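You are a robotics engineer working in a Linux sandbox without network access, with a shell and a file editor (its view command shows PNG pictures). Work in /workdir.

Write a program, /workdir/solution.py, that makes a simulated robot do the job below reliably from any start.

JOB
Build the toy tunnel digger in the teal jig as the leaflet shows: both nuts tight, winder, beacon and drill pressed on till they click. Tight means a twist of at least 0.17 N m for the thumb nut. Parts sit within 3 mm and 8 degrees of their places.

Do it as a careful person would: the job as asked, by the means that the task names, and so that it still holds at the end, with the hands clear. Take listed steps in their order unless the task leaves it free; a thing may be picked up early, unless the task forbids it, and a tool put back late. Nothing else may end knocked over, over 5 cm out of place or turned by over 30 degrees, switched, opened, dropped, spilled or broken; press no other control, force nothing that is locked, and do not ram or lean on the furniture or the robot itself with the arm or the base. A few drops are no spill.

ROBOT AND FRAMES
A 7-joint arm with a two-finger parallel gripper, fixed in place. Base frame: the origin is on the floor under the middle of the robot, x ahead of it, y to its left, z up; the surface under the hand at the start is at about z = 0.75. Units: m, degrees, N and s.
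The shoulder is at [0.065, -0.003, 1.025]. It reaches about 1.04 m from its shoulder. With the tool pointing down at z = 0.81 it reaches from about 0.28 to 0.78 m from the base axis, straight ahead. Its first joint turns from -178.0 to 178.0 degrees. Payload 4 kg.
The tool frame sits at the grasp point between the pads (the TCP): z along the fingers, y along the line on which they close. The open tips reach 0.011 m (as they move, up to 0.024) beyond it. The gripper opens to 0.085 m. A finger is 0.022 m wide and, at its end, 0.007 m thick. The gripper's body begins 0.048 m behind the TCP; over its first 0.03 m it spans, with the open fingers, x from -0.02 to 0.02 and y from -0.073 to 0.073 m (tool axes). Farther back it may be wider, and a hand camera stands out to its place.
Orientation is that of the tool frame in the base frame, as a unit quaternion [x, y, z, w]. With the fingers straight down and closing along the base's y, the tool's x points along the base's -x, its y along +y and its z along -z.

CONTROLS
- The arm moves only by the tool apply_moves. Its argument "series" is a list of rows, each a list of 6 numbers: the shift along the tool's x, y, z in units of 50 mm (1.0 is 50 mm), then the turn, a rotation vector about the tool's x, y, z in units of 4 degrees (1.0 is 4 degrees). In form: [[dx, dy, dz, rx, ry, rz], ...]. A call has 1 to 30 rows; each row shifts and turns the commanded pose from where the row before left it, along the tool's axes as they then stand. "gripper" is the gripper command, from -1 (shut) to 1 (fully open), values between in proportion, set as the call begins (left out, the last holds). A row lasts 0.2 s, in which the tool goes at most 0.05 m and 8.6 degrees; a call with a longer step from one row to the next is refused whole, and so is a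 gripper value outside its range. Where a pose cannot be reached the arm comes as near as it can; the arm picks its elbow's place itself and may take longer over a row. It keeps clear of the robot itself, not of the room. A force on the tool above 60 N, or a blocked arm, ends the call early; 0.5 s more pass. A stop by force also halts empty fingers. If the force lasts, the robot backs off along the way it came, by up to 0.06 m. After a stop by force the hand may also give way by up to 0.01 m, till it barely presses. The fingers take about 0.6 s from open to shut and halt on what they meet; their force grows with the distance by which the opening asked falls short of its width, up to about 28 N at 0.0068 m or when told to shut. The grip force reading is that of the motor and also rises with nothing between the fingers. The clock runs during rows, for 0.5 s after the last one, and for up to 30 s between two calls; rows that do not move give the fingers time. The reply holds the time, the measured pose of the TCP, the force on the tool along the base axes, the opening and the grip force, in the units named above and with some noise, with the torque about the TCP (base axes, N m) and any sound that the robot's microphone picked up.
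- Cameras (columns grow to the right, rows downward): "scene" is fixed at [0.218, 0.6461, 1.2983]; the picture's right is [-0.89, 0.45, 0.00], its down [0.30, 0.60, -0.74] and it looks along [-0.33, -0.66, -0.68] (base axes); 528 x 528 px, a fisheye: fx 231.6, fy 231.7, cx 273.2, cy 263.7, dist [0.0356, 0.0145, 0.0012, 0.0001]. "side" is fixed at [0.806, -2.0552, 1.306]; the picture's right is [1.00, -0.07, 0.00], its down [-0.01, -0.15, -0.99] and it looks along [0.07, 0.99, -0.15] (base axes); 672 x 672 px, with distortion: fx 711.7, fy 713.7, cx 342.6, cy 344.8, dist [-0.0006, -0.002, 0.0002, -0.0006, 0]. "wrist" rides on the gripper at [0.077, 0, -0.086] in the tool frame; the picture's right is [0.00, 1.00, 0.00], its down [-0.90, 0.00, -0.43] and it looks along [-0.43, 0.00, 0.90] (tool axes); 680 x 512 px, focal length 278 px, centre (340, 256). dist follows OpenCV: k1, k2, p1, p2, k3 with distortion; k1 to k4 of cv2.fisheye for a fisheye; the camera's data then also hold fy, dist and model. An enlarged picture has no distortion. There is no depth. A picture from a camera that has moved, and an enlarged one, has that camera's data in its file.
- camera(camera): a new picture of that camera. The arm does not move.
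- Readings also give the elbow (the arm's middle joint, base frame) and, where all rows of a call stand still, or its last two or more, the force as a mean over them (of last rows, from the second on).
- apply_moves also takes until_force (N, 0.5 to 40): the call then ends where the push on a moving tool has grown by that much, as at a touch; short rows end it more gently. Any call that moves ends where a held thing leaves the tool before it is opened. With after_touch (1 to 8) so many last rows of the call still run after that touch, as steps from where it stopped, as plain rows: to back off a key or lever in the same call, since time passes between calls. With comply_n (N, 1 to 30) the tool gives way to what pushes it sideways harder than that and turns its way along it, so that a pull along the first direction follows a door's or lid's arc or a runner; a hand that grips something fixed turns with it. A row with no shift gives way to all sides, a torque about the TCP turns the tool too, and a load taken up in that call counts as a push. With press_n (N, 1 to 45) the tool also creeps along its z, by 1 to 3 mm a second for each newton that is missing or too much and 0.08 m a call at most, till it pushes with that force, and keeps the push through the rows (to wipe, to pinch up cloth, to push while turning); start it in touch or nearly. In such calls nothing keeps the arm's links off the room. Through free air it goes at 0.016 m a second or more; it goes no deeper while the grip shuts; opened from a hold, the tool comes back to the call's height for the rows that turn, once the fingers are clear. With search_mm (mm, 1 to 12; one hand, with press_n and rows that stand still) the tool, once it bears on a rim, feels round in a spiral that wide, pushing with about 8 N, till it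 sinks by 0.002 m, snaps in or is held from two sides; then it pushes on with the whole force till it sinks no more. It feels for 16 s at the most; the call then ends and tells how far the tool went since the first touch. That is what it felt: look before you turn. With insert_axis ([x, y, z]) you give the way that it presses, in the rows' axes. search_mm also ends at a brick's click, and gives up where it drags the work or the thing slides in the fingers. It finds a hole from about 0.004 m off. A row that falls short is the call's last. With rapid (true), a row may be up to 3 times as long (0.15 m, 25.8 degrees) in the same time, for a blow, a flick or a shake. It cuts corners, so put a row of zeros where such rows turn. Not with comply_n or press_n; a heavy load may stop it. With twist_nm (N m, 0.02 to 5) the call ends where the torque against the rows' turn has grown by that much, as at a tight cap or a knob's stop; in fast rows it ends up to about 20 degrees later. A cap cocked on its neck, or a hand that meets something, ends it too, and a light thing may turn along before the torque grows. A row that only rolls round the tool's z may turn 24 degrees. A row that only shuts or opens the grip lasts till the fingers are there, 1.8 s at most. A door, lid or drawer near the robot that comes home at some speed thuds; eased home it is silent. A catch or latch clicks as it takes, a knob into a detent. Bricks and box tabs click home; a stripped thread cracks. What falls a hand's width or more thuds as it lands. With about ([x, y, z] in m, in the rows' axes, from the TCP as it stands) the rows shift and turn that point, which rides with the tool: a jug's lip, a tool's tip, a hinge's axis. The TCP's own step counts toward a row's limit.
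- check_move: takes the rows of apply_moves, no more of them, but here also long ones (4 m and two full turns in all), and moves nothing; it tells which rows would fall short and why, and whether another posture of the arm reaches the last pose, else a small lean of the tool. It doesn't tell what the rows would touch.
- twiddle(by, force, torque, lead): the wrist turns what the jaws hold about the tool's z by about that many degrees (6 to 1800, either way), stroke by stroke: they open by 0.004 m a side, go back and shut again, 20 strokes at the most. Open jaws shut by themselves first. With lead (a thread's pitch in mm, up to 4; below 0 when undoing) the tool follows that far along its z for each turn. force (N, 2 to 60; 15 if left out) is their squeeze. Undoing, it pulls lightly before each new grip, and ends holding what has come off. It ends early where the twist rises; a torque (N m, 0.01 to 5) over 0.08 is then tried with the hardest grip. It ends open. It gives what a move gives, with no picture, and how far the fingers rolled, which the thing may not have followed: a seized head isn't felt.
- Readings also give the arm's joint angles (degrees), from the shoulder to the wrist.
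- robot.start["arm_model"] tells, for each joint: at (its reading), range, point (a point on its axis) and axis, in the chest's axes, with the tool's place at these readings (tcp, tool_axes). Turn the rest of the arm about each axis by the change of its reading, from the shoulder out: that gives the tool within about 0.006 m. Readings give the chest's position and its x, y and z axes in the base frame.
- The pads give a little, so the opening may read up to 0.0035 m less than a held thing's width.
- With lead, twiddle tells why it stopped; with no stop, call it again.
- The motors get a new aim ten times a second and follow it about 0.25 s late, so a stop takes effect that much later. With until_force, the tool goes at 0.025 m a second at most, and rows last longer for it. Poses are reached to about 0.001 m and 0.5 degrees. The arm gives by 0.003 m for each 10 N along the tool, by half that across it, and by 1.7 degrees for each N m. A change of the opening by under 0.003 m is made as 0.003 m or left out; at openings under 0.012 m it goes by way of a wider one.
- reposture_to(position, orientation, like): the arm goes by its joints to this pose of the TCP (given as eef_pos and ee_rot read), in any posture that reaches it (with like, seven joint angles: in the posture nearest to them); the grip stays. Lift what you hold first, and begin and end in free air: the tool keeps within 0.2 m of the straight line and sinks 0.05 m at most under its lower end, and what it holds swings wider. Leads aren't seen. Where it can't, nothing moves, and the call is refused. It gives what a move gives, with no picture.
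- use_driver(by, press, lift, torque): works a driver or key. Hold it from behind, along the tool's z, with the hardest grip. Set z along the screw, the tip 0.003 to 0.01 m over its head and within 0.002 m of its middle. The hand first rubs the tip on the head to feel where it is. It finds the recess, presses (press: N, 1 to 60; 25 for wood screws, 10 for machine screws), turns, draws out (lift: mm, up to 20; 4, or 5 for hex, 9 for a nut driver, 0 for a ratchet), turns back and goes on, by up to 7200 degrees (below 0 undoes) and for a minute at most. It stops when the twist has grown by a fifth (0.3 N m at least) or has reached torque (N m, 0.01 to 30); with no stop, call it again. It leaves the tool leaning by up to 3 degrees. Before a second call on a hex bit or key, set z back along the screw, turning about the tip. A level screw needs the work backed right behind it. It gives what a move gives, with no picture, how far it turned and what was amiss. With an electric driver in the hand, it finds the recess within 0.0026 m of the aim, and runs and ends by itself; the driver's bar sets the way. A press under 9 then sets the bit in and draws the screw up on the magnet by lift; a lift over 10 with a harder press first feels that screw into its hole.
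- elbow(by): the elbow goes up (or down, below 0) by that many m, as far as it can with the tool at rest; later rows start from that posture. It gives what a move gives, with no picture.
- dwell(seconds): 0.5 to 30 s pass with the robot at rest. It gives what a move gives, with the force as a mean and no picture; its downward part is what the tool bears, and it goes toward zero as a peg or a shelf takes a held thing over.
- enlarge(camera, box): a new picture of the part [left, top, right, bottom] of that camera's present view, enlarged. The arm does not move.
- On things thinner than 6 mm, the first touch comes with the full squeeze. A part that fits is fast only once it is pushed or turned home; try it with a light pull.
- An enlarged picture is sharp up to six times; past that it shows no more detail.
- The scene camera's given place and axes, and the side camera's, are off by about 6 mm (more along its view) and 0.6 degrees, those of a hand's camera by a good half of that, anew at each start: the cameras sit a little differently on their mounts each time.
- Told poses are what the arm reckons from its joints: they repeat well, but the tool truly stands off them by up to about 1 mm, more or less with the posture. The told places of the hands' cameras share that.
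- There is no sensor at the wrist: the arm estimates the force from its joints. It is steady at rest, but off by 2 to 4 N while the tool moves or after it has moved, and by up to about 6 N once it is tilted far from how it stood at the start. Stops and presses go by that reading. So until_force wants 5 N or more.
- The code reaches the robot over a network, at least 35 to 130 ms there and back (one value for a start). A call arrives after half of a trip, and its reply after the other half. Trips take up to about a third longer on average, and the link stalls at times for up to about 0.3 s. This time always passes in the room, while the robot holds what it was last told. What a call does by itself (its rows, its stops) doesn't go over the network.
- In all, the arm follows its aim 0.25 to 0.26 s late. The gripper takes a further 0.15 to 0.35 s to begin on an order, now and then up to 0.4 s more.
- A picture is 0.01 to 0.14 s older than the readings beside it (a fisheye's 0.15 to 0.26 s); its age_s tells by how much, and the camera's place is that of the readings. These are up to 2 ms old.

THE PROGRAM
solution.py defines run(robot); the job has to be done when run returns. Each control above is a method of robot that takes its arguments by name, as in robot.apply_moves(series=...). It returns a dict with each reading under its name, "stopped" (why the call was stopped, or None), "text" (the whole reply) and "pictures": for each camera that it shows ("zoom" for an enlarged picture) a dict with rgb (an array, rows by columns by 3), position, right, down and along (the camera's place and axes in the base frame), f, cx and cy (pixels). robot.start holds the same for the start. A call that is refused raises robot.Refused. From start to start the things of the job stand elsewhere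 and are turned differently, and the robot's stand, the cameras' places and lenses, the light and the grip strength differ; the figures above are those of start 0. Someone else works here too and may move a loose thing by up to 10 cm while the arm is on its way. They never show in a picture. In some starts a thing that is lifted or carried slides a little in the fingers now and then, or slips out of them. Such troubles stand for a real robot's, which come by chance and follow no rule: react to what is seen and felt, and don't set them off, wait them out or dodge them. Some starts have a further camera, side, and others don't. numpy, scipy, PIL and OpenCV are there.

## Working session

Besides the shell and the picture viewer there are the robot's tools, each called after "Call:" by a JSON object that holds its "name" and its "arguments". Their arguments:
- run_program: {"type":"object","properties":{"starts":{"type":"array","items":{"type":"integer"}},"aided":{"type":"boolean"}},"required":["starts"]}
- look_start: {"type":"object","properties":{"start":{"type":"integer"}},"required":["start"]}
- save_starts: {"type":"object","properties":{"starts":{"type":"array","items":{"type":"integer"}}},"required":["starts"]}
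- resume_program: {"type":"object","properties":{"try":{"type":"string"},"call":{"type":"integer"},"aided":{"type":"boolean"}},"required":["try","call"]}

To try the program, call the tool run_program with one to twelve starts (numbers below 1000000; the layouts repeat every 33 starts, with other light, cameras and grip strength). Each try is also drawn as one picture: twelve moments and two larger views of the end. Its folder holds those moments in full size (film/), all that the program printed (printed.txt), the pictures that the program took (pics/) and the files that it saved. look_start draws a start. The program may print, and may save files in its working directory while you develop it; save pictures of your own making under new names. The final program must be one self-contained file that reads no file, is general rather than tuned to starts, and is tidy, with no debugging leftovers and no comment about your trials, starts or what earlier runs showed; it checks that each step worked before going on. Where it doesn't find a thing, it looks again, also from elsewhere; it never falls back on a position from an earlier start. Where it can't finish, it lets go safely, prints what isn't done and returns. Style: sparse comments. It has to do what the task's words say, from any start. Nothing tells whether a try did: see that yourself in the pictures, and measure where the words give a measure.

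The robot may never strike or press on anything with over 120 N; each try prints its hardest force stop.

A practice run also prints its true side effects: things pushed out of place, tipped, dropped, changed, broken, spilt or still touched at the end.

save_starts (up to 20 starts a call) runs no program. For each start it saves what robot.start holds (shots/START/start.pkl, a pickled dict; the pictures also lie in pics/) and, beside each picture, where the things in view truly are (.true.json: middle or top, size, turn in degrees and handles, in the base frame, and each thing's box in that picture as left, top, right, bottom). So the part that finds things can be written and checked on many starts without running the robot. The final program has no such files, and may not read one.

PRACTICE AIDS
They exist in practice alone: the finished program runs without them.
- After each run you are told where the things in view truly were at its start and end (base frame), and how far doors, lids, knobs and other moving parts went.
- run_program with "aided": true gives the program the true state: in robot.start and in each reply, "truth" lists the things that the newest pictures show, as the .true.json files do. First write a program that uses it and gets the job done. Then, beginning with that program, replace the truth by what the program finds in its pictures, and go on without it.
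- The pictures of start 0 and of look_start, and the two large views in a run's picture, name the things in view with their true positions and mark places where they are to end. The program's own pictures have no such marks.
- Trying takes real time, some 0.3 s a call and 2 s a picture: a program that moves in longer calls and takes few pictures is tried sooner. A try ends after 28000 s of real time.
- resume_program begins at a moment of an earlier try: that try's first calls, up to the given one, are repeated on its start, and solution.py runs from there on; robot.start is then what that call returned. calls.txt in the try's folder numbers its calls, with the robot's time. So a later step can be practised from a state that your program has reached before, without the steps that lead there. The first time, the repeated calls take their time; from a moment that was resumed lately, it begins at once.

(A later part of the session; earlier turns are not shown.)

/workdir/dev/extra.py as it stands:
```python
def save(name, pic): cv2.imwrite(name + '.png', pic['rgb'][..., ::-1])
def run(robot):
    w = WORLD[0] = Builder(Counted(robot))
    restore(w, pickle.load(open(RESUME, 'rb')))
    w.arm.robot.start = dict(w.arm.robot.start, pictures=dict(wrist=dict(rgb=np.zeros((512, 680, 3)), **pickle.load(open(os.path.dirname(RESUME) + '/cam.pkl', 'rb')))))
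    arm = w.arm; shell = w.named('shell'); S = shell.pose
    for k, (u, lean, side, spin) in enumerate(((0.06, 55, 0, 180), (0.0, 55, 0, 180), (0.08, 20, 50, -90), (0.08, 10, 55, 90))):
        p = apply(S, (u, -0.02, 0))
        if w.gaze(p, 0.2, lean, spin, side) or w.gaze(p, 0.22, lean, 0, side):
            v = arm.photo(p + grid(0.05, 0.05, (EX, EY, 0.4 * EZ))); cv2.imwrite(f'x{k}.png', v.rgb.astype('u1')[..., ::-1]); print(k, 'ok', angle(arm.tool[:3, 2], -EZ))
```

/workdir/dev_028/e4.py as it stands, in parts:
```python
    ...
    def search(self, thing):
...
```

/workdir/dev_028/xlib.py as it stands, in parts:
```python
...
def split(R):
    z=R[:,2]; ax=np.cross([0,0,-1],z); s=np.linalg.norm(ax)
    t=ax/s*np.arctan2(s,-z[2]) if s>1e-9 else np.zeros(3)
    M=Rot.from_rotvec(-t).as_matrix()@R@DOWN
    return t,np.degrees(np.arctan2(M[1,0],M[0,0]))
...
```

```bash
cd /workdir/runs; awk '/=== step 6/,/=== step 7/' 028_start47/log.txt | cut -c1-200; python - <<'E'
import cv2, numpy as np, glob
d='/workdir/runs/'
a=[cv2.imread(d+f'029_start47/x{k}.png') for k in (2,3)]
fs=sorted(glob.glob(d+'028_start47/v01[67]*.jpg')); print(fs)
a+= [cv2.imread(d+'028_start47/v0170.jpg'), cv2.imread(d+'028_start43/v0157.jpg')]
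cv2.imwrite('/tmp/m.jpg', np.vstack([np.hstack(a[:2]),np.hstack(a[2:])]))
E
for d in 02[2-58]_start*; do awk -v d=$d '/=== step 6/{f=1} /=== step 7/{f=0} f && /insert|pushed|groped/{s=s" | "$2" "$3" "$4" "$5} f && /placed shaft/{p=$0; sub(/.*placed shaft/,"",p)} END{if(s)print d, s, "=>", p}' $d/log.txt; done | sed 's/_start/_/' | cut -c1-170
```

```text
150 === step 6 shaft clock 273.90 real 521.38
150 plan shaft 2.52 0.00 0.369 0.155 True tilt 0.00 roll -89.47
153 inspect shaft (0.73 0.03 0.07 0.08) 291 moved (-0.72 0.258 0.00) 0.215
160 toy chassis 0.484 0.479 39 (0.128 -0.185 -0.00) 0.0628
160 hold 0.702 (0.455 -0.076 -0.019) -0.6 | 0.61 (0.072 -0.087 0.226) -0.6 | 0.422 (1.70 -0.00 -1.70) 0.00 | w 13.60 
162 toy chassis 0.763 0.751 191 (-0.208 0.13 0.00) 0.201
162 hold 0.771 (-0.49 -0.029 -0.024) -0.00 | 0.686 (0.045 -0.051 -0.818) 0.3 | 0.463 (0.4 -0.1 -1.30) 0.5 | w 13.60 
162 support chassis 0.769 189 (0.001 0.002 0.00) 0.000281 tilt 0.668 posture (0.6 58.60 -60.60 0.7 0.3)
166 insert (0.799 0.631 0.713) force (0.4 0.5 4.80) ()
170 toy chassis 0.528 0.528 252 (0.4 1.00 0.00) 0.226
170 placed shaft 0.325 0.348 282 (0.59 0.031 0.016) 0.372 free 0.329 (1.90 -0.00 1.70) (-0.634 -0.724 0.494)
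170 === step 7 shell clock 305.40 real 565.29
['/workdir/runs/028_start47/v0162.jpg', '/workdir/runs/028_start47/v0170.jpg', '/workdir/runs/028_start47/v0173.jpg']
022_14  | insert (-0.171 0.773 -0.886) =>  0.603 0.601 224 (0.787 -0.254 0.008) -0.579 free 0.604 (1.20 -0.3 0.5) (-0.879 -0.311 -0.663)
022_16  | insert (-0.7 -0.5 -1.40) =>  0.63 0.626 290 (-0.23 -0.034 0.058) 0.0041 free 0.632 (0.159 -0.033 0.537) (-0.375 -0.144 0.002)
022_2  | insert (-0.147 0.296 -0.144) =>  0.638 0.638 180 (0.036 -0.498 0.027) -0.318 free 0.635 (0.288 -0.603 0.341) (1.40 -0.1 -0.3)
022_4  | insert (-0.095 0.484 -0.17) =>  0.612 0.614 315 (-0.421 0.119 0.009) 0.0374 free 0.605 (-0.441 0.116 0.087) (0.392 0.087 0.039)
022_9  | insert (0.346 0.334 0.114) =>  0.573 0.574 339 (0.91 0.223 0.036) 0.0125 free 0.566 (0.879 0.228 0.265) (-0.69 0.215 0.01)
023_11  | insert (0.682 0.581 0.007) =>  0.626 0.626 280 (0.775 0.55 0.098) 0.359 free 0.616 (1.50 0.6 0.9) (-1.20 -0.2 0.3)
023_15  | insert (-0.345 0.1 -0.90) =>  0.667 0.662 173 (-0.017 -0.139 -0.083) -0.0748 free 0.677 (0.106 -0.188 0.069) (4.10 -0.4 -0.2)
023_17  | insert (-0.02 0.344 0.037) =>  0.618 0.622 326 (0.041 0.277 0.038) -0.385 free 0.611 (0.003 0.276 0.223) (-0.251 0.14 -0.383)
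023_19  | insert (0.038 0.777 -0.431) =>  0.594 0.593 326 (0.212 0.464 0.029) -0.0238 free 0.596 (0.199 0.463 0.13) (-0.367 0.09 -0.025)
023_21  | insert (0.6 0.2 4.40) | groped (-3.20 -1.20 -4.30) =>  0.637 0.638 263 (-0.489 0.33 0.057) 1.60 free 0.636 (0.199 0.246 0.795) (-0.7 -0.4 1.50)
023_23  | insert (-0.356 0.244 0.339) =>  0.621 0.62 343 (-0.206 0.457 0.1) 0.702 free 0.617 (-0.255 0.503 0.404) (0.785 0.081 0.683)
023_29  | insert (0.175 0.455 -0.112) =>  0.6 0.597 332 (0.304 0.301 0.098) -0.216 free 0.604 (0.25 0.225 0.362) (1.20 0.00 -0.2)
023_6  | insert (0.603 -0.168 -0.414) =>  0.603 0.602 318 (0.82 -0.31 0.113) 0.334 free 0.597 (0.683 -0.231 0.728) (1.20 0.5 0.3)
023_9  | insert (0.339 0.444 0.065) =>  0.576 0.575 347 (0.29 -0.12 -0.025) 0.242 free 0.576 (0.295 -0.115 -0.042) (0.431 0.135 0.256)
024_17  | insert (-0.28 0.62 -0.158) =>  0.592 0.591 329 (-0.14 0.137 -0.005) -0.23 free 0.592 (-0.137 0.139 -0.016) (-0.226 0.009 -0.231)
024_18  | insert (0.1 0.3 -1.00) =>  0.586 0.585 302 (-0.547 -0.405 0.02) -0.688 free 0.579 (-0.62 -0.457 0.372) (0.871 0.522 -0.611)
024_21  | insert (1.20 0.7 3.70) | groped (-2.40 -3.30 -5.40) =>  0.625 0.625 251 (-0.314 0.448 0.029) 1.93 free 0.632 (0.242 0.378 0.637) (-1.80 -0.4 1.90)
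024_24  | insert (0.458 0.313 -0.216) =>  0.596 0.595 325 (0.807 0.1 0.097) -0.214 free 0.593 (0.746 0.101 0.415) (-0.048 0.063 -0.214)
024_25  | insert (0.15 0.091 0.099) =>  0.609 0.61 289 (-0.109 0.235 0.078) 0.95 free 0.61 (0.437 0.244 0.734) (-1.40 -0.2 1.00)
024_27  | insert (-0.313 0.373 -0.695) =>  0.635 0.634 282 (0.586 0.548 0.029) -0.0182 free 0.628 (1.10 0.6 0.6) (-1.10 -0.3 -0.00)
024_29  | insert (-0.01 0.753 0.633) =>  0.591 0.587 344 (-0.046 -0.09 0.113) 0.135 free 0.595 (-0.106 -0.145 0.521) (0.421 0.287 0.181)
024_30  | insert (-0.136 0.676 -0.312) =>  0.593 0.592 356 (-0.171 0.175 0.025) 0.0233 free 0.592 (-0.18 0.177 0.091) (-0.425 0.005 0.021)
024_5  | insert (-0.2 1.10 -0.5) =>  0.611 0.6 326 (0.3 0.567 0.14) 0.496 free 0.6 (0.196 0.565 0.617) (0.042 0.181 0.501)
025_12  | insert (0.015 -0.366 0.052) =>  0.62 0.62 327 (0.356 -0.423 0.022) 0.0439 free 0.616 (0.339 -0.416 0.116) (-0.435 0.075 0.037)
025_18  | insert (-0.231 0.341 -0.93) =>  0.596 0.596 297 (-0.549 -0.567 -0.019) 0.0168 free 0.602 (-0.608 -0.601 0.231) (0.789 0.52 0.08)
025_27  | insert (0.1 0.5 -1.00) =>  0.643 0.643 279 (1.00 0.4 0.00) 0.137 free 0.643 (1.40 0.4 0.5) (-1.80 -0.3 0.1)
025_28  | insert (0.172 0.487 -0.576) =>  0.578 0.575 346 (-0.09 0.204 -0.035) -0.16 free 0.575 (-0.094 0.207 -0.015) (-0.785 0.283 -0.166)
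025_32  | insert (-0.28 0.327 -0.414) =>  0.61 0.61 314 (-0.231 -0.243 0.044) 0.652 free 0.6 (-0.272 -0.238 0.213) (-0.098 0.058 0.651)
025_36  | insert (-0.015 0.218 -0.672) =>  0.602 0.603 328 (-0.022 0.412 0.066) -0.201 free 0.594 (-0.103 0.43 0.457) (-0.96 0.382 -0.217)
025_38  | insert (-0.391 0.068 -0.276) =>  0.584 0.575 352 (-0.306 -0.014 0.085) 0.195 free 0.597 (-0.351 -0.008 0.399) (-0.359 0.216 0.193)
025_42  | insert (0.298 -0.116 -0.336) =>  0.578 0.573 327 (0.6 -0.329 0.125) 0.0159 free 0.59 (0.49 -0.332 0.678) (0.49 0.2 0.03)
025_44  | insert (-0.168 0.52 0.001) =>  0.67 0.671 286 (0.095 0.531 0.027) 0.34 free 0.674 (0.41 0.532 0.412) (-1.10 -0.2 0.3)
025_49  | insert (0.1 1.30 0.3) =>  0.616 0.616 286 (-0.258 -0.268 0.058) -0.272 free 0.608 (0.261 -0.278 0.663) (-0.756 -0.247 -0.284)
025_56  | insert (0.118 0.717 -0.237) =>  0.591 0.583 322 (-0.229 0.475 0.075) 0.19 free 0.586 (-0.325 0.48 0.552) (-0.755 0.436 0.189)
028_27  | insert (0.196 -0.167 -0.815) =>  0.613 0.614 279 (1.10 -0.3 -0.00) -0.211 free 0.611 (1.40 -0.3 0.4) (-1.10 -0.3 -0.2)
028_33  | insert (-0.278 0.153 -0.257) =>  0.622 0.621 313 (-0.337 0.315 0.028) -0.409 free 0.615 (-0.37 0.316 0.199) (-0.501 0.163 -0.412)
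028_34  | insert (0.421 0.159 -0.221) =>  0.609 0.606 320 (0.864 -0.192 0.061) 0.376 free 0.607 (0.838 -0.196 0.201) (0.024 -0.001 0.378)
028_35  | insert (-0.2 -0.4 -1.70) =>  0.639 0.634 271 (-0.224 0.341 0.076) 2.88 free 0.645 (0.329 0.358 0.704) (-0.2 -0.3 2.90)
028_37  | insert (0.043 0.32 -0.264) =>  0.619 0.62 329 (0.037 -0.169 0.083) 0.632 free 0.615 (-0.014 -0.167 0.343) (-0.239 0.091 0.632)
028_39  | insert (-0.116 0.061 -0.709) =>  0.609 0.606 282 (0.33 -0.469 -0.045) 0.0289 free 0.62 (0.656 -0.457 0.295) (-1.50 -0.5 0.00)
028_40  | insert (-0.387 -0.004 0.064) =>  0.622 0.622 310 (-0.669 -0.148 0.081) -0.0119 free 0.623 (-0.726 -0.142 0.368) (-0.391 0.138 -0.015)
028_41  | insert (0.1 1.00 0.5) =>  0.561 0.563 350 (0.033 0.565 0.045) 0.175 free 0.559 (0.008 0.569 0.201) (-0.452 0.059 0.171)
028_43  | insert (0.898 -0.137 0.427) =>  0.271 0.274 288 (0.289 -0.158 -0.001) -0.187 free 0.291 (2.20 -0.1 2.20) (0.1 -1.40 0.00)
028_45  | insert (-0.097 0.155 -0.402) =>  0.568 0.566 350 (0.015 0.307 0.053) -0.431 free 0.56 (-0.017 0.306 0.27) (-0.129 0.182 -0.429)
028_46  | insert (0.1 0.71 -0.026) =>  0.616 0.619 326 (0.319 -0.227 0.105) 0.327 free 0.61 (0.277 -0.227 0.328) (-0.452 -0.121 0.326)
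028_47  | insert (0.799 0.631 0.713) =>  0.325 0.348 282 (0.59 0.031 0.016) 0.372 free 0.329 (1.90 -0.00 1.70) (-0.634 -0.724 0.494)
```

View /tmp/m.jpg

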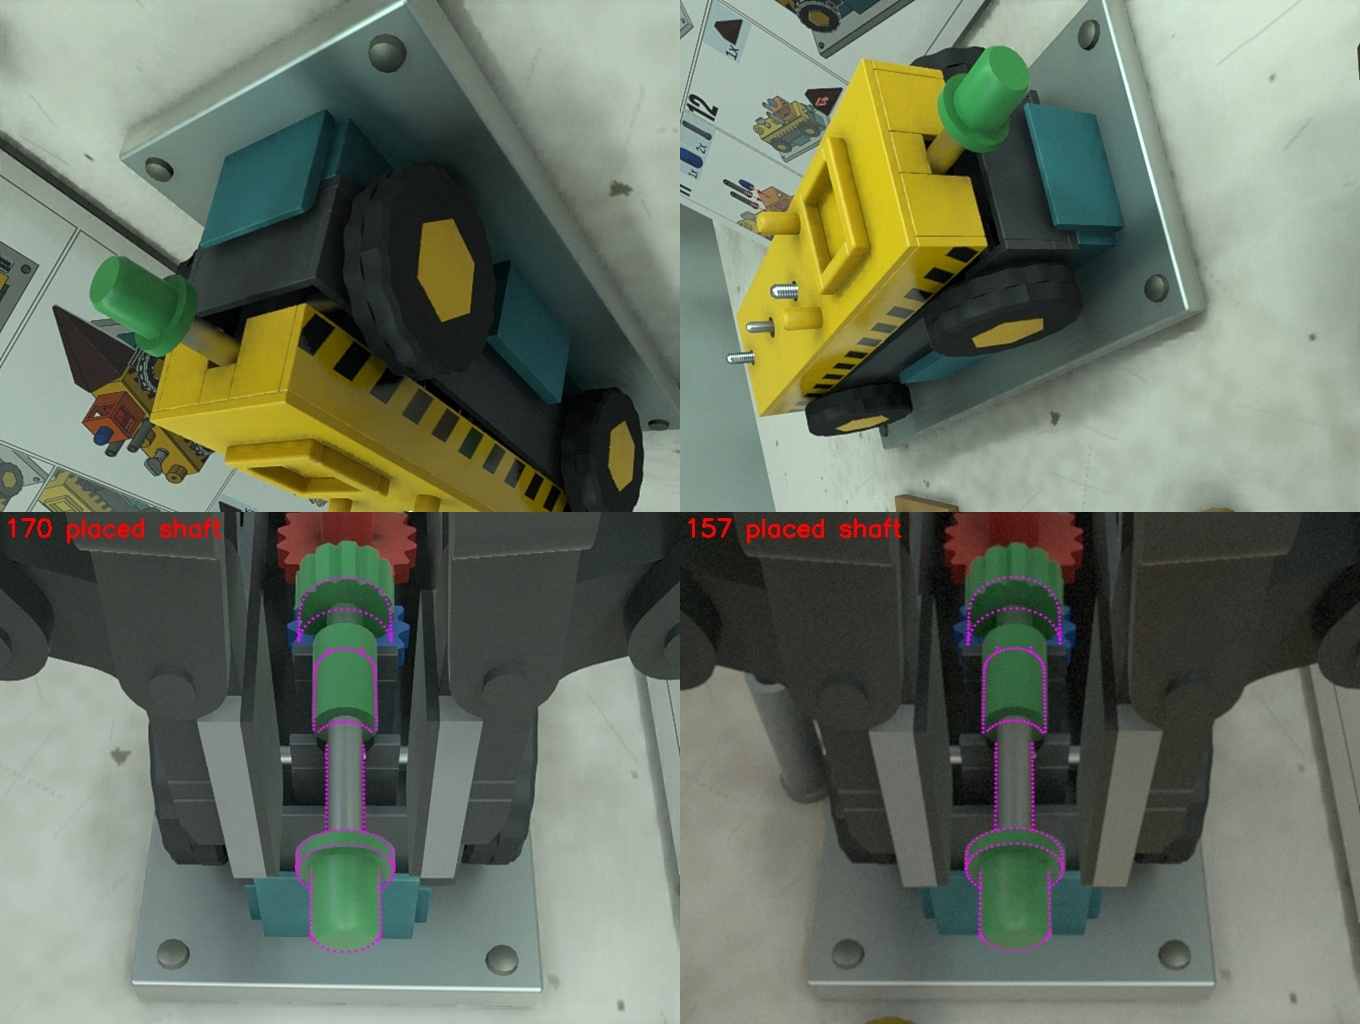

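```bash
cd /workdir/runs; cat > /workdir/dev/rp.py <<'E'
import sys,re
d,a,b=sys.argv[1],int(sys.argv[2]),int(sys.argv[3])
for l in open(f'/workdir/runs/{d}/replies.txt'):
    n=int(l.split()[0])
    if a<=n<=b:
        head=l[:l.index('}')+1]
        g=lambda k: (re.search(r"'%s': (\[[^\]]*\]|[^,]*)"%k,l[len(head):]) or [0,''])[1]
        print(head[:90], g('clock'), g('eef_pos'), 'F',g('wrist_force'),'T',g('torque'),'w',g('gripper_width'),g('grasp_force'),g('stopped')[:60], g('heard'))
E
python ../dev/rp.py 028_start47 161 170; python ../dev/rp.py 028_start43 149 157; python ../dev/rp.py 028_start46 $(awk '/=== step 7/{print $1-9, $1}' 028_start46/log.txt); grep -n "shaft" -A4 ../dev/s5_kinds.py; sed -n 1,120p ../dev/s5_kinds.py
```

```text
161 apply_moves {'series': 8} 293.4 [0.5975, 0.1477, 0.8602] F [0.7, 0.0, -0.6] T [-0.13, 0.12, 0.08] w 0.0136 31.8 None 
162 enlarge {'camera': 'wrist', 'box': [158, 250, 449, 469]}   F  T  w   None 
163 apply_moves {'series': 9} 296.7 [0.6326, 0.1828, 0.8604] F [0.3, 1.2, -0.9] T [-0.4, -0.02, -0.06] w 0.0136 31.9 None 
164 apply_moves {'series': 4, 'until_force': 6.0} 298.0 [0.6327, 0.1827, 0.8492] F [0.3, -0.8, -0.4] T [-0.03, -0.01, 0.14] w 0.0136 32.2 None 
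165 apply_moves {'series': 2, 'until_force': 6.0} 299.0 [0.6329, 0.1827, 0.8469] F [0.2, 0.0, 0.0] T [-0.15, 0.05, 0.1] w 0.0136 32.1 None 
166 apply_moves {'series': 9, 'until_force': 6} 301.4 [0.634, 0.1829, 0.8347] F [0.6, 0.1, 4.8] T [-0.32, 0.32, 0.24] w 0.0136 32.0 None 
167 apply_moves {'series': 2} 302.4 [0.6345, 0.1831, 0.8348] F [-0.9, -0.1, 0.6] T [-0.39, -0.01, 0.2] w 0.0136 31.9 None 
168 apply_moves {'series': 1, 'gripper': -0.5294117647058824} 303.9 [0.6345, 0.1831, 0.8348] F [-0.2, 0.7, 0.1] T [-0.47, -0.04, 0.14] w 0.0204 0.2 None 
169 apply_moves {'series': 5} 305.4 [0.6343, 0.1832, 0.8753] F [1.4, 0.5, -2.2] T [-0.12, 0.14, -0.08] w 0.0204 0.0 None 
170 enlarge {'camera': 'wrist', 'box': [236, 243, 453, 406]}   F  T  w   None 
149 enlarge {'camera': 'wrist', 'box': [145, 247, 447, 475]}   F  T  w   None 
150 apply_moves {'series': 9} 278.6 [0.7036, 0.1834, 0.8606] F [-1.0, 1.6, 1.0] T [-0.16, -0.17, 0.1] w 0.0137 38.0 None 
151 apply_moves {'series': 4, 'until_force': 6.0} 280.1 [0.7038, 0.1836, 0.8496] F [0.1, -0.2, 0.8] T [0.16, -0.03, 0.0] w 0.0137 37.5 None 
152 apply_moves {'series': 2, 'until_force': 6.0} 281.1 [0.7039, 0.1835, 0.8477] F [0.7, 0.4, 0.5] T [0.02, 0.1, -0.02] w 0.0137 38.1 None 
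153 apply_moves {'series': 9, 'until_force': 6} 283.5 [0.7042, 0.1823, 0.8347] F [-2.0, 0.5, 4.2] T [0.14, -0.09, 0.08] w 0.0137 37.5 None 
154 apply_moves {'series': 2} 284.5 [0.7041, 0.1821, 0.8352] F [-1.1, 0.9, 0.5] T [0.01, -0.22, 0.05] w 0.0137 37.7 None 
155 apply_moves {'series': 1, 'gripper': -0.5294117647058824} 285.8 [0.7039, 0.1823, 0.8353] F [-1.1, 0.9, 0.7] T [0.03, -0.2, 0.04] w 0.0203 0.0 None 
156 apply_moves {'series': 5} 287.4 [0.7043, 0.1817, 0.8752] F [0.9, 0.1, -0.7] T [0.05, 0.05, -0.12] w 0.0203 0.1 None 
157 enlarge {'camera': 'wrist', 'box': [224, 239, 448, 408]}   F  T  w   None 
171 apply_moves {'series': 3} 329.1 [0.229, 0.3824, 0.8104] F [-1.0, 2.9, -0.8] T [-0.33, -0.18, 0.18] w 0.014 36.0 None 
172 apply_moves {'series': 17} 333.2 [0.4548, 0.3573, 0.8601] F [-1.4, 0.2, 2.0] T [-0.02, -0.39, 0.1] w 0.014 35.9 None 
173 enlarge {'camera': 'wrist', 'box': [145, 48, 545, 349]}   F  T  w   None 
174 apply_moves {'series': 4, 'until_force': 6.0} 335.4 [0.4551, 0.3572, 0.85] F [-1.9, 2.5, 1.7] T [-0.36, -0.29, 0.24] w 0.014 36.4 None 
175 apply_moves {'series': 2, 'until_force': 6.0} 336.4 [0.4552, 0.3572, 0.848] F [-1.6, 1.4, 1.6] T [-0.19, -0.31, 0.23] w 0.014 35.5 None 
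176 apply_moves {'series': 9, 'until_force': 6} 338.8 [0.4556, 0.3578, 0.8345] F [0.2, 2.3, 4.4] T [-0.17, 0.06, 0.12] w 0.014 35.5 None 
177 apply_moves {'series': 2} 339.8 [0.4555, 0.3578, 0.8347] F [-0.8, 0.7, 1.0] T [-0.05, -0.08, 0.14] w 0.014 35.7 None 
178 apply_moves {'series': 1, 'gripper': -0.5294117647058824} 341.0 [0.4555, 0.3578, 0.8346] F [-0.8, 1.0, 0.0] T [-0.1, -0.13, 0.13] w 0.0203 0.1 None 
179 apply_moves {'series': 5} 342.6 [0.4557, 0.3576, 0.8747] F [-2.4, 3.3, -0.3] T [-0.41, -0.33, 0.18] w 0.0203 0.0 None 
180 enlarge {'camera': 'wrist', 'box': [191, 66, 498, 297]}   F  T  w   None 
118:        'shaft': Kind(shaft_shape(),
119-                      pinches((42, 0, 0), EY, 14, (6,), PITCHES[:5]) + pinches((-46, 0, 0), EY, 22, (5,), PITCHES[:5], cost=0.6),
120-                      turns(10, EX), stand=pose((0, 0, 22 * MM)), falls=[(EY, 0.9, (42, 0, 0), 14)]),
121-        'red gear': gear_kind('red', 18, 19.1, 7, 123),
122-        'blue gear': gear_kind('blue', 14, 15.7, 6.2, 115.5),


# ---------------------------------------------------------------- kinds of part and ways to hold them

# fitting: what it costs on top to put the part onto the toy with this grip
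Grip = collections.namedtuple('Grip', 'tool width cost fitting')
PITCHES = (0, 12, -12, 24, -24, 36, -36, 48, -48)


def pinch(point, across, z, width, past, cost, fitting):
    """The two tool poses on a part (mm) that come along z and shut along across, with the finger tips past a point."""
    centre = np.array(point) * MM + z * (past * MM - finger_reach(width * MM))
    return [Grip(pose(centre, np.c_[np.cross(y, z), y, z]), width * MM, cost, fitting) for y in (across, -across)]


def pinches(point, across, width, depths, pitches=PITCHES, cost=0.0, fitting=0.0):
    return [g for (k, depth), pitch in itertools.product(enumerate(depths), pitches)
            for g in pinch(point, across, rot(across, pitch) @ -EZ, width, depth - 8 * abs(np.sin(np.radians(pitch))),
                           cost + 0.4 * k + abs(pitch) / 40, fitting + 4 * ramp(abs(pitch), 24, 48))]


def low_pinch(point, across, z, width, stands, cost):
    """A pinch that covers as much round a point as it can while the finger tips stay off the bench."""
    x = np.cross(across, z)
    sides, pasts = np.mgrid[-9:9.1:0.5, 0:6.1:0.5].reshape(2, -1)
    tips = (point + np.outer(sides, x) + np.outer(pasts, z)) * MM
    cover = np.minimum(pasts, 11 - np.abs(sides)) - 0.01 * np.abs(sides)
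    for T in stands:
        if T[2, :3] @ z < -0.45:
            lowest = apply(T, tips)[:, 2] - (11 * abs(T[2, :3] @ x) + (width / 2 + 7) * abs(T[2, :3] @ across)) * MM
            cover[lowest < 1.9 * MM] = -np.inf
    k = cover.argmax()
    return pinch(point + sides[k] * x, across, z, width, pasts[k], cost + 1.5 - cover[k] / 6, np.inf) if cover[k] > 0 else []


def turns(step, axis=EZ, about=(0, 0, 0)):
    return [nudge(np.eye(4), np.r_[0, 0, 0, np.radians(a) * axis], np.array(about) * MM) for a in np.arange(0, 359, step)]


def pinches_round(point, width, depths, **options):
    return [g for a in range(0, 180, 30) for g in pinches(point, rot(EZ, a) @ EY, width, depths, **options)]


def pinches_by_corners(point, diagonal, depths, angles):
    return [g for a in angles for g in pinches(point, rot(EZ, a) @ EY, diagonal * np.cos(np.radians(wrap(a - 45, 90))), depths,
                                               cost=2 + abs(wrap(a - 45, 90)) / 15, fitting=np.inf)]


class Kind:
    """alike: the moves that leave a part as good as it was; period: the turn about z after which it looks the same."""

    def __init__(self, shape, grips, alike=(np.eye(4),), period=360, stand=np.eye(4), count=1, falls=()):
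        self.shape, self.grips, self.alike = shape, grips, np.array(alike)
        self.period, self.stands, self.count = period, [stand], count
        for fall in falls:
            self.add_fall(*fall)

    def resting(self, R):
        return pose(-(self.shape.corners @ R[2]).min() * EZ, R)

    def add_fall(self, axis, by, point, width, before=0):
        """A way in which the part can lie when it has fallen over, with grips to shift it, turn it round or tip it back to before."""
        R = rot(axis, by)
        T, last = self.resting(R), self.resting(rot(axis, before)) if before else self.stands[0]
        self.stands.append(T)
        for pitch in np.sign(-by) * np.array([126, 108, 90, 70, 56, 45, 36]) - before:
            if abs(pitch + by) < 60:
                self.grips += low_pinch(point, axis, rot(axis, pitch) @ -EZ, width, (last, T), 0)
        lengthwise = unit(np.cross(axis, R[2]))
        ends = self.shape.corners @ lengthwise / MM
        middle = point + lengthwise * ((ends.max() + ends.min()) / 2 - point @ lengthwise)
        for pitch in (0, 18, -18, 36, -36) * int(np.ptp(ends) < 70):
            self.grips += low_pinch(middle, lengthwise, rot(lengthwise, pitch) @ -R[2], np.ptp(ends), [T], 2)

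    def period_at(self, T):
        return self.period if T[2, 2] > 0.97 else 360

    def attitudes(self):
        """Turns spread evenly over the ways in which the part can come to lie, and the angle between neighbours."""
        for step in (8, 11, 15, 20):
            k, kept = np.arange(41253 // step ** 2), [self.stands[0][2, :3]]
            z = 1 - (2 * k + 1) / len(k)
            for up in np.c_[np.sqrt(1 - z * z)[:, None] * np.c_[np.cos(2.4 * k), np.sin(2.4 * k)], z]:
                fresh = (self.alike[:, :3, :3] @ up @ np.transpose(kept)).max() < np.cos(np.radians(0.7 * step))
                if fresh and (len(self.stands) > 1 or angle(up, kept[0]) < 36):
                    kept.append(up)
            if len(kept) * 360 / step < 2000 and np.radians(step) * self.shape.radius > 5 * MM:
                break
        return [rot(EZ, yaw) @ turn_onto(up, EZ) for up in kept for yaw in range(0, 360, step)], step


def gear_kind(colour, teeth, r, hub, toppled):
    """A toppled gear is turned a quarter back, from where it tips onto its face by itself."""
    axes = [rot(EZ, share * 360 / teeth) @ EY for share in (0, 0.33, 0.67)]
    falls = [fall for axis in axes
             for fall in ((axis, toppled - 85, (0, 0, 15), 2 * hub), (axis, toppled, (0, 0, 3), 2 * r - 2, toppled - 85))]
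    return Kind(gear_shape(colour, teeth, r, hub), pinches((0, 0, 15), EY, 2 * hub, (6.5,)), turns(360 / teeth), 360 / teeth, falls=falls)


def make_kinds():
    spun, half = turns(15), turns(180)
    along_body = [(x, abs(x) / 40) for x in (0, -15, 15, -40, 40, -70, 70)]
    return {
        'shell': Kind(shell_shape(),
                      [g for x, cost in along_body for g in pinches((x, 0, 17), EY, 56, (9,), cost=cost)]
                      + [g for y in (-18.5, 18.5) for g in pinches_round((19, y, 33), 8, (5.5,), cost=3)]),
        'chassis': Kind(chassis_shape(),
                        [g for x, cost in along_body for g in pinches((x, 0, 22), EY, 56, (8,), cost=cost)]
                        + pinches_round((0, 0, 52), 6, (12,), cost=2.5)),
        'drill': Kind(drill_shape(), pinches((3, 0, 0), EY, 70.1, (2, -3), (0, 9, -9, 18, -18)), turns(60, EX),
                      stand=pose((0, 0, 33.23 * MM), rot(EY, 18.62) @ rot(EX, 30))),
        'axle': Kind(axle_shape(),
                     pinches((0, 37.3, 22), EY, 12.4, (4,), (0,)) + pinches((0, 37.3, 0), EX, 53.8, (7,), cost=1.5, fitting=np.inf)
                     + pinches((0, 0, 0), EX, 6, (7,), cost=1, fitting=np.inf),
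                     [A @ B for A in half for B in turns(10, EY)], 180, pose((0, 0, 26.9 * MM)), 2, [(EX, 90, (0, 37.3, 0), 53.8)]),
        'cab': Kind(cab_shape(), pinches((0, 0, 14), EY, 44, (8,)) + pinches_by_corners((0, 0, 14), 62.2, (8,), (33, 45, 57)),
                    turns(90), 90, falls=[(EY, 90, (0, 0, 14), 44), (EY, 162.5, (0, 0, 10), 44, 90)]),
        'shaft': Kind(shaft_shape(),
                      pinches((42, 0, 0), EY, 14, (6,), PITCHES[:5]) + pinches((-46, 0, 0), EY, 22, (5,), PITCHES[:5], cost=0.6),
                      turns(10, EX), stand=pose((0, 0, 22 * MM)), falls=[(EY, 0.9, (42, 0, 0), 14)]),
```

```bash
cd /workdir/dev; cat s3_vision.py; cat t4.py | head -30
```

```text
# ---------------------------------------------------------------- pictures

TOLD_MOUNT = pose((0.0769, 0, -0.0865), np.array([[0, -0.90277, -0.43013], [1, 0, 0], [0, -0.43013, 0.90277]]))
# hue, its tolerance, least saturation
HUES = {'teal': (183, 22, 0.22), 'blue': (218, 22, 0.3), 'green': (128, 30, 0.3), 'yellow': (47, 13, 0.5),
        'orange': (22, 13, 0.5), 'red': (3, 14, 0.35), 'brown': (10, 40, 0.12), 'wood': (35, 15, 0.3)}
PLAIN = ('white', 'grey', 'steel')


def nudge(T, d, about):
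    """T shifted by d[:3] and turned by d[3:] (radians) about a point."""
    R = Rotation.from_rotvec(d[3:]).as_matrix()
    return pose(about + R @ (T[:3, 3] - about) + d[:3], R @ T[:3, :3])


def some(k, most):
    return k[np.linspace(0, len(k) - 1, min(most, len(k))).astype(int)]


def sample(image, px):
    return cv2.remap(image, np.asarray(px, np.float32), None, cv2.INTER_NEAREST)


def packed(px):
    """Pixel places as single numbers that can be added."""
    return np.int32(np.rint(px).clip(-9000, 9000) @ [1, 65536])


def ramp(x, a, b):
    return np.clip((x - a) / (b - a), 0, 1)


class View:
    """A wrist camera picture with the tool's pose; the lens sits at eye.mount in the tool frame."""

    def __init__(self, picture, eye, width):
        axes = np.array([picture['right'], picture['down'], picture['along']], float).T
        self.tool = pose(picture['position'], Rotation.from_matrix(axes).as_matrix()) @ inv(TOLD_MOUNT)
        self.eye, self.width = eye, width
        self.f, self.centre = picture['f'], np.array([picture['cx'], picture['cy']]) - 0.5
        self.rgb = np.asarray(picture['rgb'])
        self.size = np.array(self.rgb.shape[1::-1])

    @property
    def cam(self):
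        return self.tool @ self.eye.mount

    def project(self, pts):
        q = apply(inv(self.cam), pts)
        return self.centre + self.f * q[..., :2] / np.maximum(q[..., 2:], 1e-3)

    def inside(self, px, border=3):
        fits = (px >= border) & (px <= self.size - 1 - border)
        return fits[..., 0] & fits[..., 1]

    def scale(self, point):
        """Pixels per metre at a point."""
        return self.f / max(apply(inv(self.cam), point)[2], 0.03)

    def on_level(self, px, z):
        ray = np.concatenate([(px - self.centre) / self.f, np.ones_like(px[..., :1])], -1) @ self.cam[:3, :3].T
        return self.cam[:3, 3] + ray * (z - self.cam[2, 3]) / np.minimum(ray[..., 2:], -1e-3)

    @functools.lru_cache(6)
    def smooth(self, sigma):
        return cv2.GaussianBlur(np.float32(self.rgb), (0, 0), sigma)

    def grain(self):
        return np.median(np.abs(self.rgb - self.smooth(1.0))[::3, ::3]) + 0.25

    @functools.lru_cache(18)
    def colour(self, name):
        """How well each pixel suits a colour, from 0 to 1."""
        h, s, v = cv2.split(cv2.cvtColor(self.smooth(1.4) / self.eye.white, cv2.COLOR_RGB2HSV))
        v = v / np.percentile(v[::8, ::8], 85)
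        if name in HUES:
            hue, wide, least = HUES[name]
            suits = ramp(np.abs(wrap(h - hue)), wide * 1.3, wide * 0.8) * ramp(s, least * 0.7, least * 1.1)
            if name == 'brown':
                return suits * ramp(v, 0.75, 0.6) * ramp(s, 0.7, 0.55)
            return suits * ramp(s * v, 0.04, 0.08)
        low, high = {'black': (-1, 0.45), 'grey': (0.15, 0.9), 'white': (0.35, 9), 'steel': (0.05, 9)}[name]
        return ramp(s * v, 0.3, 0.15) * ramp(v, low, low + 0.1) * ramp(v, high + 0.1, high - 0.1)

    def lines(self):
        """Thin edges; each pixel holds the cosine and sine of twice the edge's angle, weighted by its clearness."""
        img = self.smooth(1.3)
        gx, gy, wx, wy = [cv2.Sobel(i, -1, *d, scale=0.125) for i in (img, self.smooth(4.0)) for d in ((1, 0), (0, 1))]
        thin = cv2.Canny(np.int16(gx * 64), np.int16(gy * 64), 8, 8, L2gradient=True) > 0
        xx, yy, xy, wide, light = [cv2.transform(g, np.ones((1, 3))) for g in (gx * gx, gy * gy, gx * gy, wx * gx + wy * gy, img)]
        floor = (0.6 * self.grain + 0.3 + 0.006 * light) ** 4
        power = xx + yy + 1e-6
        return np.dstack([xx - yy, 2 * xy]) * (thin * ramp(wide / power, 0.8, 0.55) * power / (power ** 2 + floor))[..., None]

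    @functools.lru_cache(12)
    def directions(self, blur):
        """The thin edges spread by blur pixels, as vectors of length up to 1."""
        field = cv2.GaussianBlur(self.lines, (0, 0), blur) * float(2.5 * blur)
        return field / np.maximum(cv2.magnitude(*cv2.split(field)), 1)[..., None]

    def apart_from(self, known):
        """The same view without the edges that known things account for."""
        view, keep = copy.copy(self), np.ones(self.size[::-1], np.uint8)
        for thing in known:
            for point, px in zip(*self.edges(*thing, [other for other in known if other is not thing])[:2]):
                cv2.circle(keep, tuple(map(int, px.round())), int(0.8 * MM * self.scale(point) + 1), 0, -1)
        view.lines = self.lines * keep[..., None]
        return view

    def showing(self, shape, T, local, others):
        """Which of the shape's own points lie in the picture with nothing in front of them."""
        pts, lens = apply(T, local), self.cam[:3, 3]
        k = np.flatnonzero(self.inside(self.project(pts)))
        for solid, place, grow in [(shape, T, -0.15), (hand_shape(self.width, False), self.tool, 0.5), *[(*o, 0.3) for o in others]]:
            back = inv(place)
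            k = k[~solid.hides(apply(back, pts[k]), apply(back, lens), grow * MM)]
        return k

    def edges(self, shape, T, others=(), most=2500):
        """Points on the shape's edges that should show, with their places and normals in the picture."""
        k = shape.facing_edges(apply(inv(T), self.cam[:3, 3]))
        k = some(k[self.inside(self.project(apply(T, shape.edge[k])))], most)
        k = k[self.showing(shape, T, shape.edge[k], others)]
        pts = apply(T, shape.edge[k])
        px = self.project(pts)
        run = unit(self.project(pts + 1e-4 * shape.tangent[k] @ T[:3, :3].T) - px)
        return pts, px, np.c_[-run[:, 1], run[:, 0]]

    def offsets(self, px, normal, reach):
        """How far along each normal the clearest nearby edge lies, in pixels, and how clear it is (0 to 1)."""
        step = max(1.0, reach / 8)
        s = np.arange(-int(reach / step) - 2, int(reach / step) + 3) * step
        img = self.smooth(0.7 * 2.0 ** np.round(np.log2(step)))
        run = np.c_[normal[:, 1], -normal[:, 0]]
        lines = [(px + run * t * step)[:, None] + normal[:, None] * s[:, None] for t in (-2, -1, 0, 1, 2)]
        strip = np.mean([cv2.remap(img, line.astype(np.float32), None, cv2.INTER_LINEAR, borderMode=cv2.BORDER_REPLICATE)
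                         for line in lines], 0)
        rise = np.linalg.norm(strip[:, 2:] - strip[:, :-2], axis=2) / 2
        floor = 1.5 * self.grain / step + 0.5 + 0.015 * strip[:, 2:-2].mean(2)
        mid = rise[:, 1:-1]
        clear = mid ** 2 / (mid ** 2 + floor ** 2) * (mid >= rise[:, 2:]) * (mid >= rise[:, :-2])
        i = np.argmax(clear * mid ** 0.3 * np.exp(-(s[2:-2] / reach) ** 2), axis=1)
        rows = np.arange(len(px))
        a, b, c = rise[rows, i], rise[rows, i + 1], rise[rows, i + 2]
        return s[i + 2] + step * np.clip((a - c) / (2 * np.minimum(a - 2 * b + c, -1e-6)), -0.5, 0.5), clear[rows, i]

    def measure(self, shape, T, reach, others=()):
        """Edge points, the direction in which each is measured, its miss in metres and its weight."""
        pts, px, normal = self.edges(shape, T, others)
        if len(pts) < 3:
            return pts[:0], pts[:0], np.zeros(0), np.zeros(0)
        scale = self.scale(pts.mean(0))
        reach = max(reach * scale, 2.0)
        miss, clear = self.offsets(px, normal, reach)
        q = apply(inv(self.cam), pts)
        way = np.c_[normal, -(normal * q[:, :2]).sum(1) / q[:, 2]] @ self.cam[:3, :3].T
        trust = min(1, 200 / len(pts)) / 6 / max(0.12 * MM, reach / scale / 5) ** 2
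        return pts, way, miss * q[:, 2] / self.f, trust * clear * np.clip(1 - (miss / reach) ** 2, 0, 1) ** 2

    def scan(self, shape, T, shifts, blur, others=(), most=200):
        """How well edges and colours agree with the shape under each shift, and how many edge points show."""
        pts, px, normal = self.edges(shape, T, others, most)
        skin = self.showing(shape, T, shape.skin[:min(most, 600)], others)
        if len(pts) < 8:
            return np.zeros(len(shifts)), 0
        middle = pts.mean(0)
        moved = packed(self.project(middle + shifts) - self.project(middle))[:, None]

        def under(image, points):
            places = (moved + packed(points))[..., None].view(np.int16)
            return cv2.remap(image, places, None, cv2.INTER_NEAREST).reshape(len(shifts), -1)
        blur = 2.0 ** (np.round(2 * np.log2(max(blur * self.scale(middle), 1.2))) / 2)
        edges = under(self.directions(blur), px) @ np.complex64((normal @ [1, 1j]) ** 2).view(np.float32) / len(px)
        spots, names = self.project(apply(T, shape.skin[skin])), shape.skin_colour[skin]
        colours = sum(under(self.colour(name), spots[names == name]).sum(1) for name in set(names))
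        return np.maximum(edges, 0) * (0.15 + 0.85 * (colours + 0.7) / (len(skin) + 1)), len(pts)


def fit(views, shape, T, slack, others=(), axes=np.eye(3), reaches=(2.5, 1.5, 1, 0.6, 0.4), about=None, prior=None):
    """The pose at which the shape's edges lie best on the pictures'; slack (mm, degrees, along axes) ties it to the prior."""
    prior = T if prior is None else prior
    about = apply(prior, shape.middle) if about is None else about
    pivot = apply(inv(prior), about)
    spread = np.kron(np.eye(2), axes) * np.r_[np.array(slack[:3]) * MM, np.radians(slack[3:])].clip(1e-6)
    tie = inv(spread @ spread.T)
    for reach in reaches:
        centre = apply(T, pivot)
        H, b = tie.copy(), -tie @ np.r_[centre - about, np.radians(rotvec(T[:3, :3] @ prior[:3, :3].T))]
        for view in views:
            pts, way, miss, weight = view.measure(shape, T, reach * MM, others)
            J = np.c_[way, np.cross(pts - centre, way)]
            H += J.T @ (J * weight[:, None])
            b += J.T @ (weight * miss)
        T = nudge(T, np.linalg.solve(H, b), centre)
    return T


def agreement(views, shape, T, others=()):
    """How well the pictures show the shape at this pose (0 to 1), and on how many edge points that rests."""
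    scores, counts = zip(*[view.scan(shape, T, np.zeros((1, 3)), 0.3 * MM, others, 2500) for view in views])
    return float(np.ravel(scores) @ counts) / max(sum(counts), 1), max(counts)


def grid(half, step, axes=(EX, EY)):
    ticks = np.arange(-round(half / step), round(half / step) + 1) * step
    return np.array(list(itertools.product(ticks, repeat=len(axes)))) @ np.array(axes)


def best_of(views, shape, poses, shifts, blur, others=(), keep=1, most=200):
    """The best few of the poses, each under its best shift."""
    found = []
    for T in poses:
        scores, counts = zip(*[view.scan(shape, T, shifts, blur, others, most) for view in views])
        total = np.array(counts) @ np.array(scores) / (sum(counts) + 15)
        found.append((total.max(), shifted(T, shifts[total.argmax()])))
    return sorted(found, key=lambda f: -f[0])[:keep]


def turned(shape, T, angles, axis=EZ):
    return [nudge(T, np.r_[0, 0, 0, np.radians(a) * axis], apply(T, shape.middle)) for a in angles]


def covered(view, things):
    """A mask of the pixels that the hand and the given (shape, pose) pairs take up."""
    mask = np.zeros(view.size[::-1], np.uint8)
    for shape, T in [(hand_shape(view.width, False), view.tool), *things]:
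        for solid in shape.solids:
            pts = apply(T, solid.pts)
            if apply(inv(view.cam), pts)[:, 2].min() > 0.01:
                cv2.fillConvexPoly(mask, cv2.convexHull(np.rint(view.project(pts)).astype(np.int32)), 1)
    return cv2.dilate(mask, np.ones((7, 7))) > 0


def likely_spots(views, shape, area, height, known, most):
    """Places over an area (frame, corners) where the pictures show the shape's colour and nothing known accounts for it."""
    (frame, lo, hi), cell, colour = area, 0.003, shape.solids[0].colour
    x, y = np.meshgrid(np.arange(lo[0], hi[0], cell), np.arange(lo[1], hi[1], cell))
    pts = apply(frame, np.dstack([x, y, np.full_like(x, height)]))
    total, seen = np.zeros((*x.shape, 3), np.float32), np.zeros(x.shape)
    for view in views:
        px = view.project(pts)
        below = apply(inv(frame), view.on_level(px, frame[2, 3]))[..., :2]
        sign = (view.colour(colour) * ~covered(view, known))[..., None] * [1, 0, 0]
        if colour in PLAIN:
            sign = sign[..., :1] * np.dstack([np.linalg.norm(view.lines, axis=2), view.lines]) * 4
        fair = ((below > lo) & (below < hi)).all(2, keepdims=True)
        total += sample(cv2.blur(np.float32(sign), (5, 5)), px) * fair
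        seen += view.inside(px)
    heap = cv2.GaussianBlur(total / np.maximum(seen, 1)[..., None], (0, 0), 0.35 * shape.radius / cell)
    heap = heap[..., 0] - 0.7 * np.hypot(heap[..., 1], heap[..., 2])
    peaks = (heap >= cv2.dilate(heap, np.ones((int(0.8 * shape.radius / cell) + 2,) * 2))) & (heap > 0.012)
    return pts[peaks][np.argsort(-heap[peaks])[:most]]


def bench_edge(views, frame, outward, span, known, far=0.8):
    """How far from the frame's origin the light bench top ends in a direction."""
    distances, run = np.arange(0.1, far, 0.002), np.cross(EZ, outward)
    pts = distances[:, None, None] * outward + np.linspace(*span, 80)[:, None] * run
    steps = []
    for view in views:
        inner, outer = [view.project(apply(frame, pts + d * outward)) for d in (-0.004, 0.004)]
        free = view.smooth(1.0).mean(2) * ~covered(view, known)
        a, b = sample(free, inner), sample(free, outer)
        steps.append(np.ma.masked_where(a * b == 0, (a - b) / (a + b + 20)))
    steps = np.ma.hstack(steps)
    drop = np.array([np.percentile(row.compressed(), 25) if row.count() > 25 else 0 for row in steps])
    clear = np.flatnonzero(drop > max(0.04, 0.5 * drop.max()))
    return distances[clear[0]] + 0.003 if len(clear) else far


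def seeing(views, shape, T, most):
    """The views that show the most of a shape, in the finest detail."""
    pts = apply(T, shape.skin[:40])
    share = [v.inside(v.project(pts)).mean() ** 2 * v.scale(pts.mean(0)) ** 0.3 for v in views]
    return [views[k] for k in np.argsort(share)[::-1][:most] if share[k] > 0]


def settle(views, shape, T, spread, turn, others=(), about=None):
    """The shape's pose when it stands level with T, within spread (m) and turn (degrees) of it."""
    step, seen = max(spread / 10, 0.6 * MM), min(shape.radius, 0.06)
    count = int(np.radians(turn) * seen / (1.5 * step) + 0.5)
    _, T = best_of(views, shape, turned(shape, T, np.linspace(-turn, turn, 2 * count + 1) * (count > 0)), grid(spread, step), 0.6 * step, others)[0]
    return fit(views, shape, T, (3, 3, 0, 0, 0, turn), others, reaches=(step / MM + 0.7, 1, 0.6, 0.4), about=about)


def calibrate(eye, stands, shape, T):
    """Fits the camera's mount and a fixed shape's pose to groups of views, each taken in one posture of the arm."""
    seen = [(views, settle(views, shape, T, 0.025, 3)) for views in stands]
    seen = [(views, S) for views, S in seen if agreement(views, shape, S)[0] > 0.2]
    spread = np.r_[[20 * MM] * 2, 1.5 * MM, 1e-6, 1e-6, 0.1, [6 * MM] * 3, [0.01] * 3, ([0.4 * MM] * 3 + [0.001] * 3) * len(seen)]
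    total = np.zeros(len(spread))
    total[2] = T[2, 3] - BENCH
    total[6:12] = *(eye.mount - TOLD_MOUNT)[:3, 3], *np.radians(rotvec((eye.mount @ inv(TOLD_MOUNT))[:3, :3]))
    for k, (views, S) in enumerate(seen):
        lens, R = views[0].cam[:3, 3], S[:3, :3] @ T[:3, :3].T
        total[12 + 6 * k:18 + 6 * k] = *(S[:3, 3] - lens - R @ (T[:3, 3] - lens)), *np.radians(rotvec(R))
    for reach in (2.5, 2.5, 2, 1.5, 1, 0.7, 0.5, 0.4):
        H, b = np.diag(spread ** -2.0), -total / spread ** 2
        for k, (views, _) in enumerate(seen):
            own = slice(12 + 6 * k, 18 + 6 * k)
            for view in views:
                lens, R = view.cam[:3, 3], view.tool[:3, :3]
                pts, way, miss, weight = view.measure(shape, nudge(T, total[own], lens), reach * MM)
                J = np.zeros((len(pts), len(spread)))
                J[:, own] = np.c_[way, np.cross(pts - lens, way)]
                J[:, :12] = np.c_[way, np.cross(pts - T[:3, 3], way), -way @ R, -np.cross(pts - lens, way) @ R]
                H += J.T @ (J * weight[:, None])
                b += J.T @ (weight * miss)
        step = np.linalg.solve(H, b)
        total += step
        T, eye.mount = nudge(T, step[:6], T[:3, 3]), nudge(eye.mount, step[6:12], eye.mount[:3, 3])
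    return T
from dv import *
exec(open('tail.py').read().split('def run(')[0].replace("with open('log.txt', 'a') as o: print(CALLS[0], *[f(g(x)) for x in a], file=o)","print(*[f(g(x)) for x in a])"))
import dv
dv.log=log; dv.extra=extra; dv.shot=lambda *a:None
class R: start=dict(eef_pos=[.3,.3,1],ee_rot=[0,1,0,0],gripper_width=.05,wrist_force=[0,0,0])
def world(f):
    w=Builder(R()); s=pickle.load(open(f,'rb')); s=s.get('state',s); restore(w,s); w.arm.tool=s['tool']; return w
if __name__=='__main__':
    w=world('../runs/016_start8/state16.pkl'); d=[t for t in w.things if t.name=='drill'][0]
    goal=w.site(d,w.named('shaft').pose@STEPS[16].place,0.04*w.jig.pose[:3,0]); src=w.site(d,d.pose)
    for i,g in enumerate(d.kind.grips):
        print(i,src.strains[i],src.stance(i).cost,goal.strains[i],goal.stance(i).cost, clearance(hand_shape(g.width+.014),g.tool,[(d.shape,np.eye(4))]))
```

```bash
cd /workdir/dev; rm -f extra.py; cat dv.py | head -30; cat t28.py | head -30; nproc
```

```text
import pickle,glob,os,sys,time
for _f in sorted(glob.glob('/workdir/dev/s[1-9]_*.py')): exec(compile(open(_f).read(),_f,'exec'))
np.set_printoptions(precision=4,suppress=True,linewidth=160)
class Eye: 
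    def __init__(s,m=None,white=(255,255,255)): s.mount=TOLD_MOUNT.copy() if m is None else m; s.white=np.array(white,'f4')
def mkview(d,eye):
    v=View.__new__(View); v.tool,v.f,v.centre,v.width=d['tool'],d['f'],d['centre'],d['width']; v.rgb=d['rgb'].astype('f4'); v.size=np.array(v.rgb.shape[1::-1]); v.cache={}; v.eye=eye; return v
def load(f,eye): return [mkview(d,eye) for d in pickle.load(open(f,'rb'))]
def draw(view,items,gamma=0.7,others=()):
    im=(255*(view.rgb/255)**gamma).astype('u1').copy()
    for i,(shape,T) in enumerate(items):
        pts,px,n=view.edges(shape,T,[o for j,o in enumerate(items) if j!=i]+list(others),most=5000)
        for p,q in zip(px,n):
            t=np.array([q[1],-q[0]])*1.0
            cv2.line(im,tuple(np.round((p-t)*16).astype(int)),tuple(np.round((p+t)*16).astype(int)),(255,0,255),1,cv2.LINE_AA,4)
    return im
def sheet(ims,cols,path='/workdir/pics/m.png',flip=True,scale=1):
    ims=[i[::-1,::-1] if flip else i for i in ims]
    while len(ims)%cols: ims.append(ims[0]*0)
    W=np.vstack([np.hstack(ims[i:i+cols]) for i in range(0,len(ims),cols)])
    if scale!=1: W=cv2.resize(W,None,fx=scale,fy=scale,interpolation=cv2.INTER_AREA)
    cv2.imwrite(path,W[...,::-1])
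import glob,re,sys,numpy as np,collections
rows=collections.defaultdict(list)
for d in sorted(sum([glob.glob(f'../runs/{r}_*') for r in sys.argv[1:]],[])):
    if d.endswith('025_start27'): continue
    for l in open(d+'/log.txt'):
        if '=== step' in l: step=l.split('step ')[1].split(' clock')[0]
        m=re.match(r'\d+ toy (\w+) (\S+) (\S+) (\d+)',l)
        if m: rows[step].append((max(float(m[2]),float(m[3])),int(m[4]),d[8:]))
for k,v in rows.items():
    v.sort(); print(k.ljust(12),len(v),'median %.2f'%v[len(v)//2][0],v[:3],'mincount',min(x[1] for x in v))
2
```

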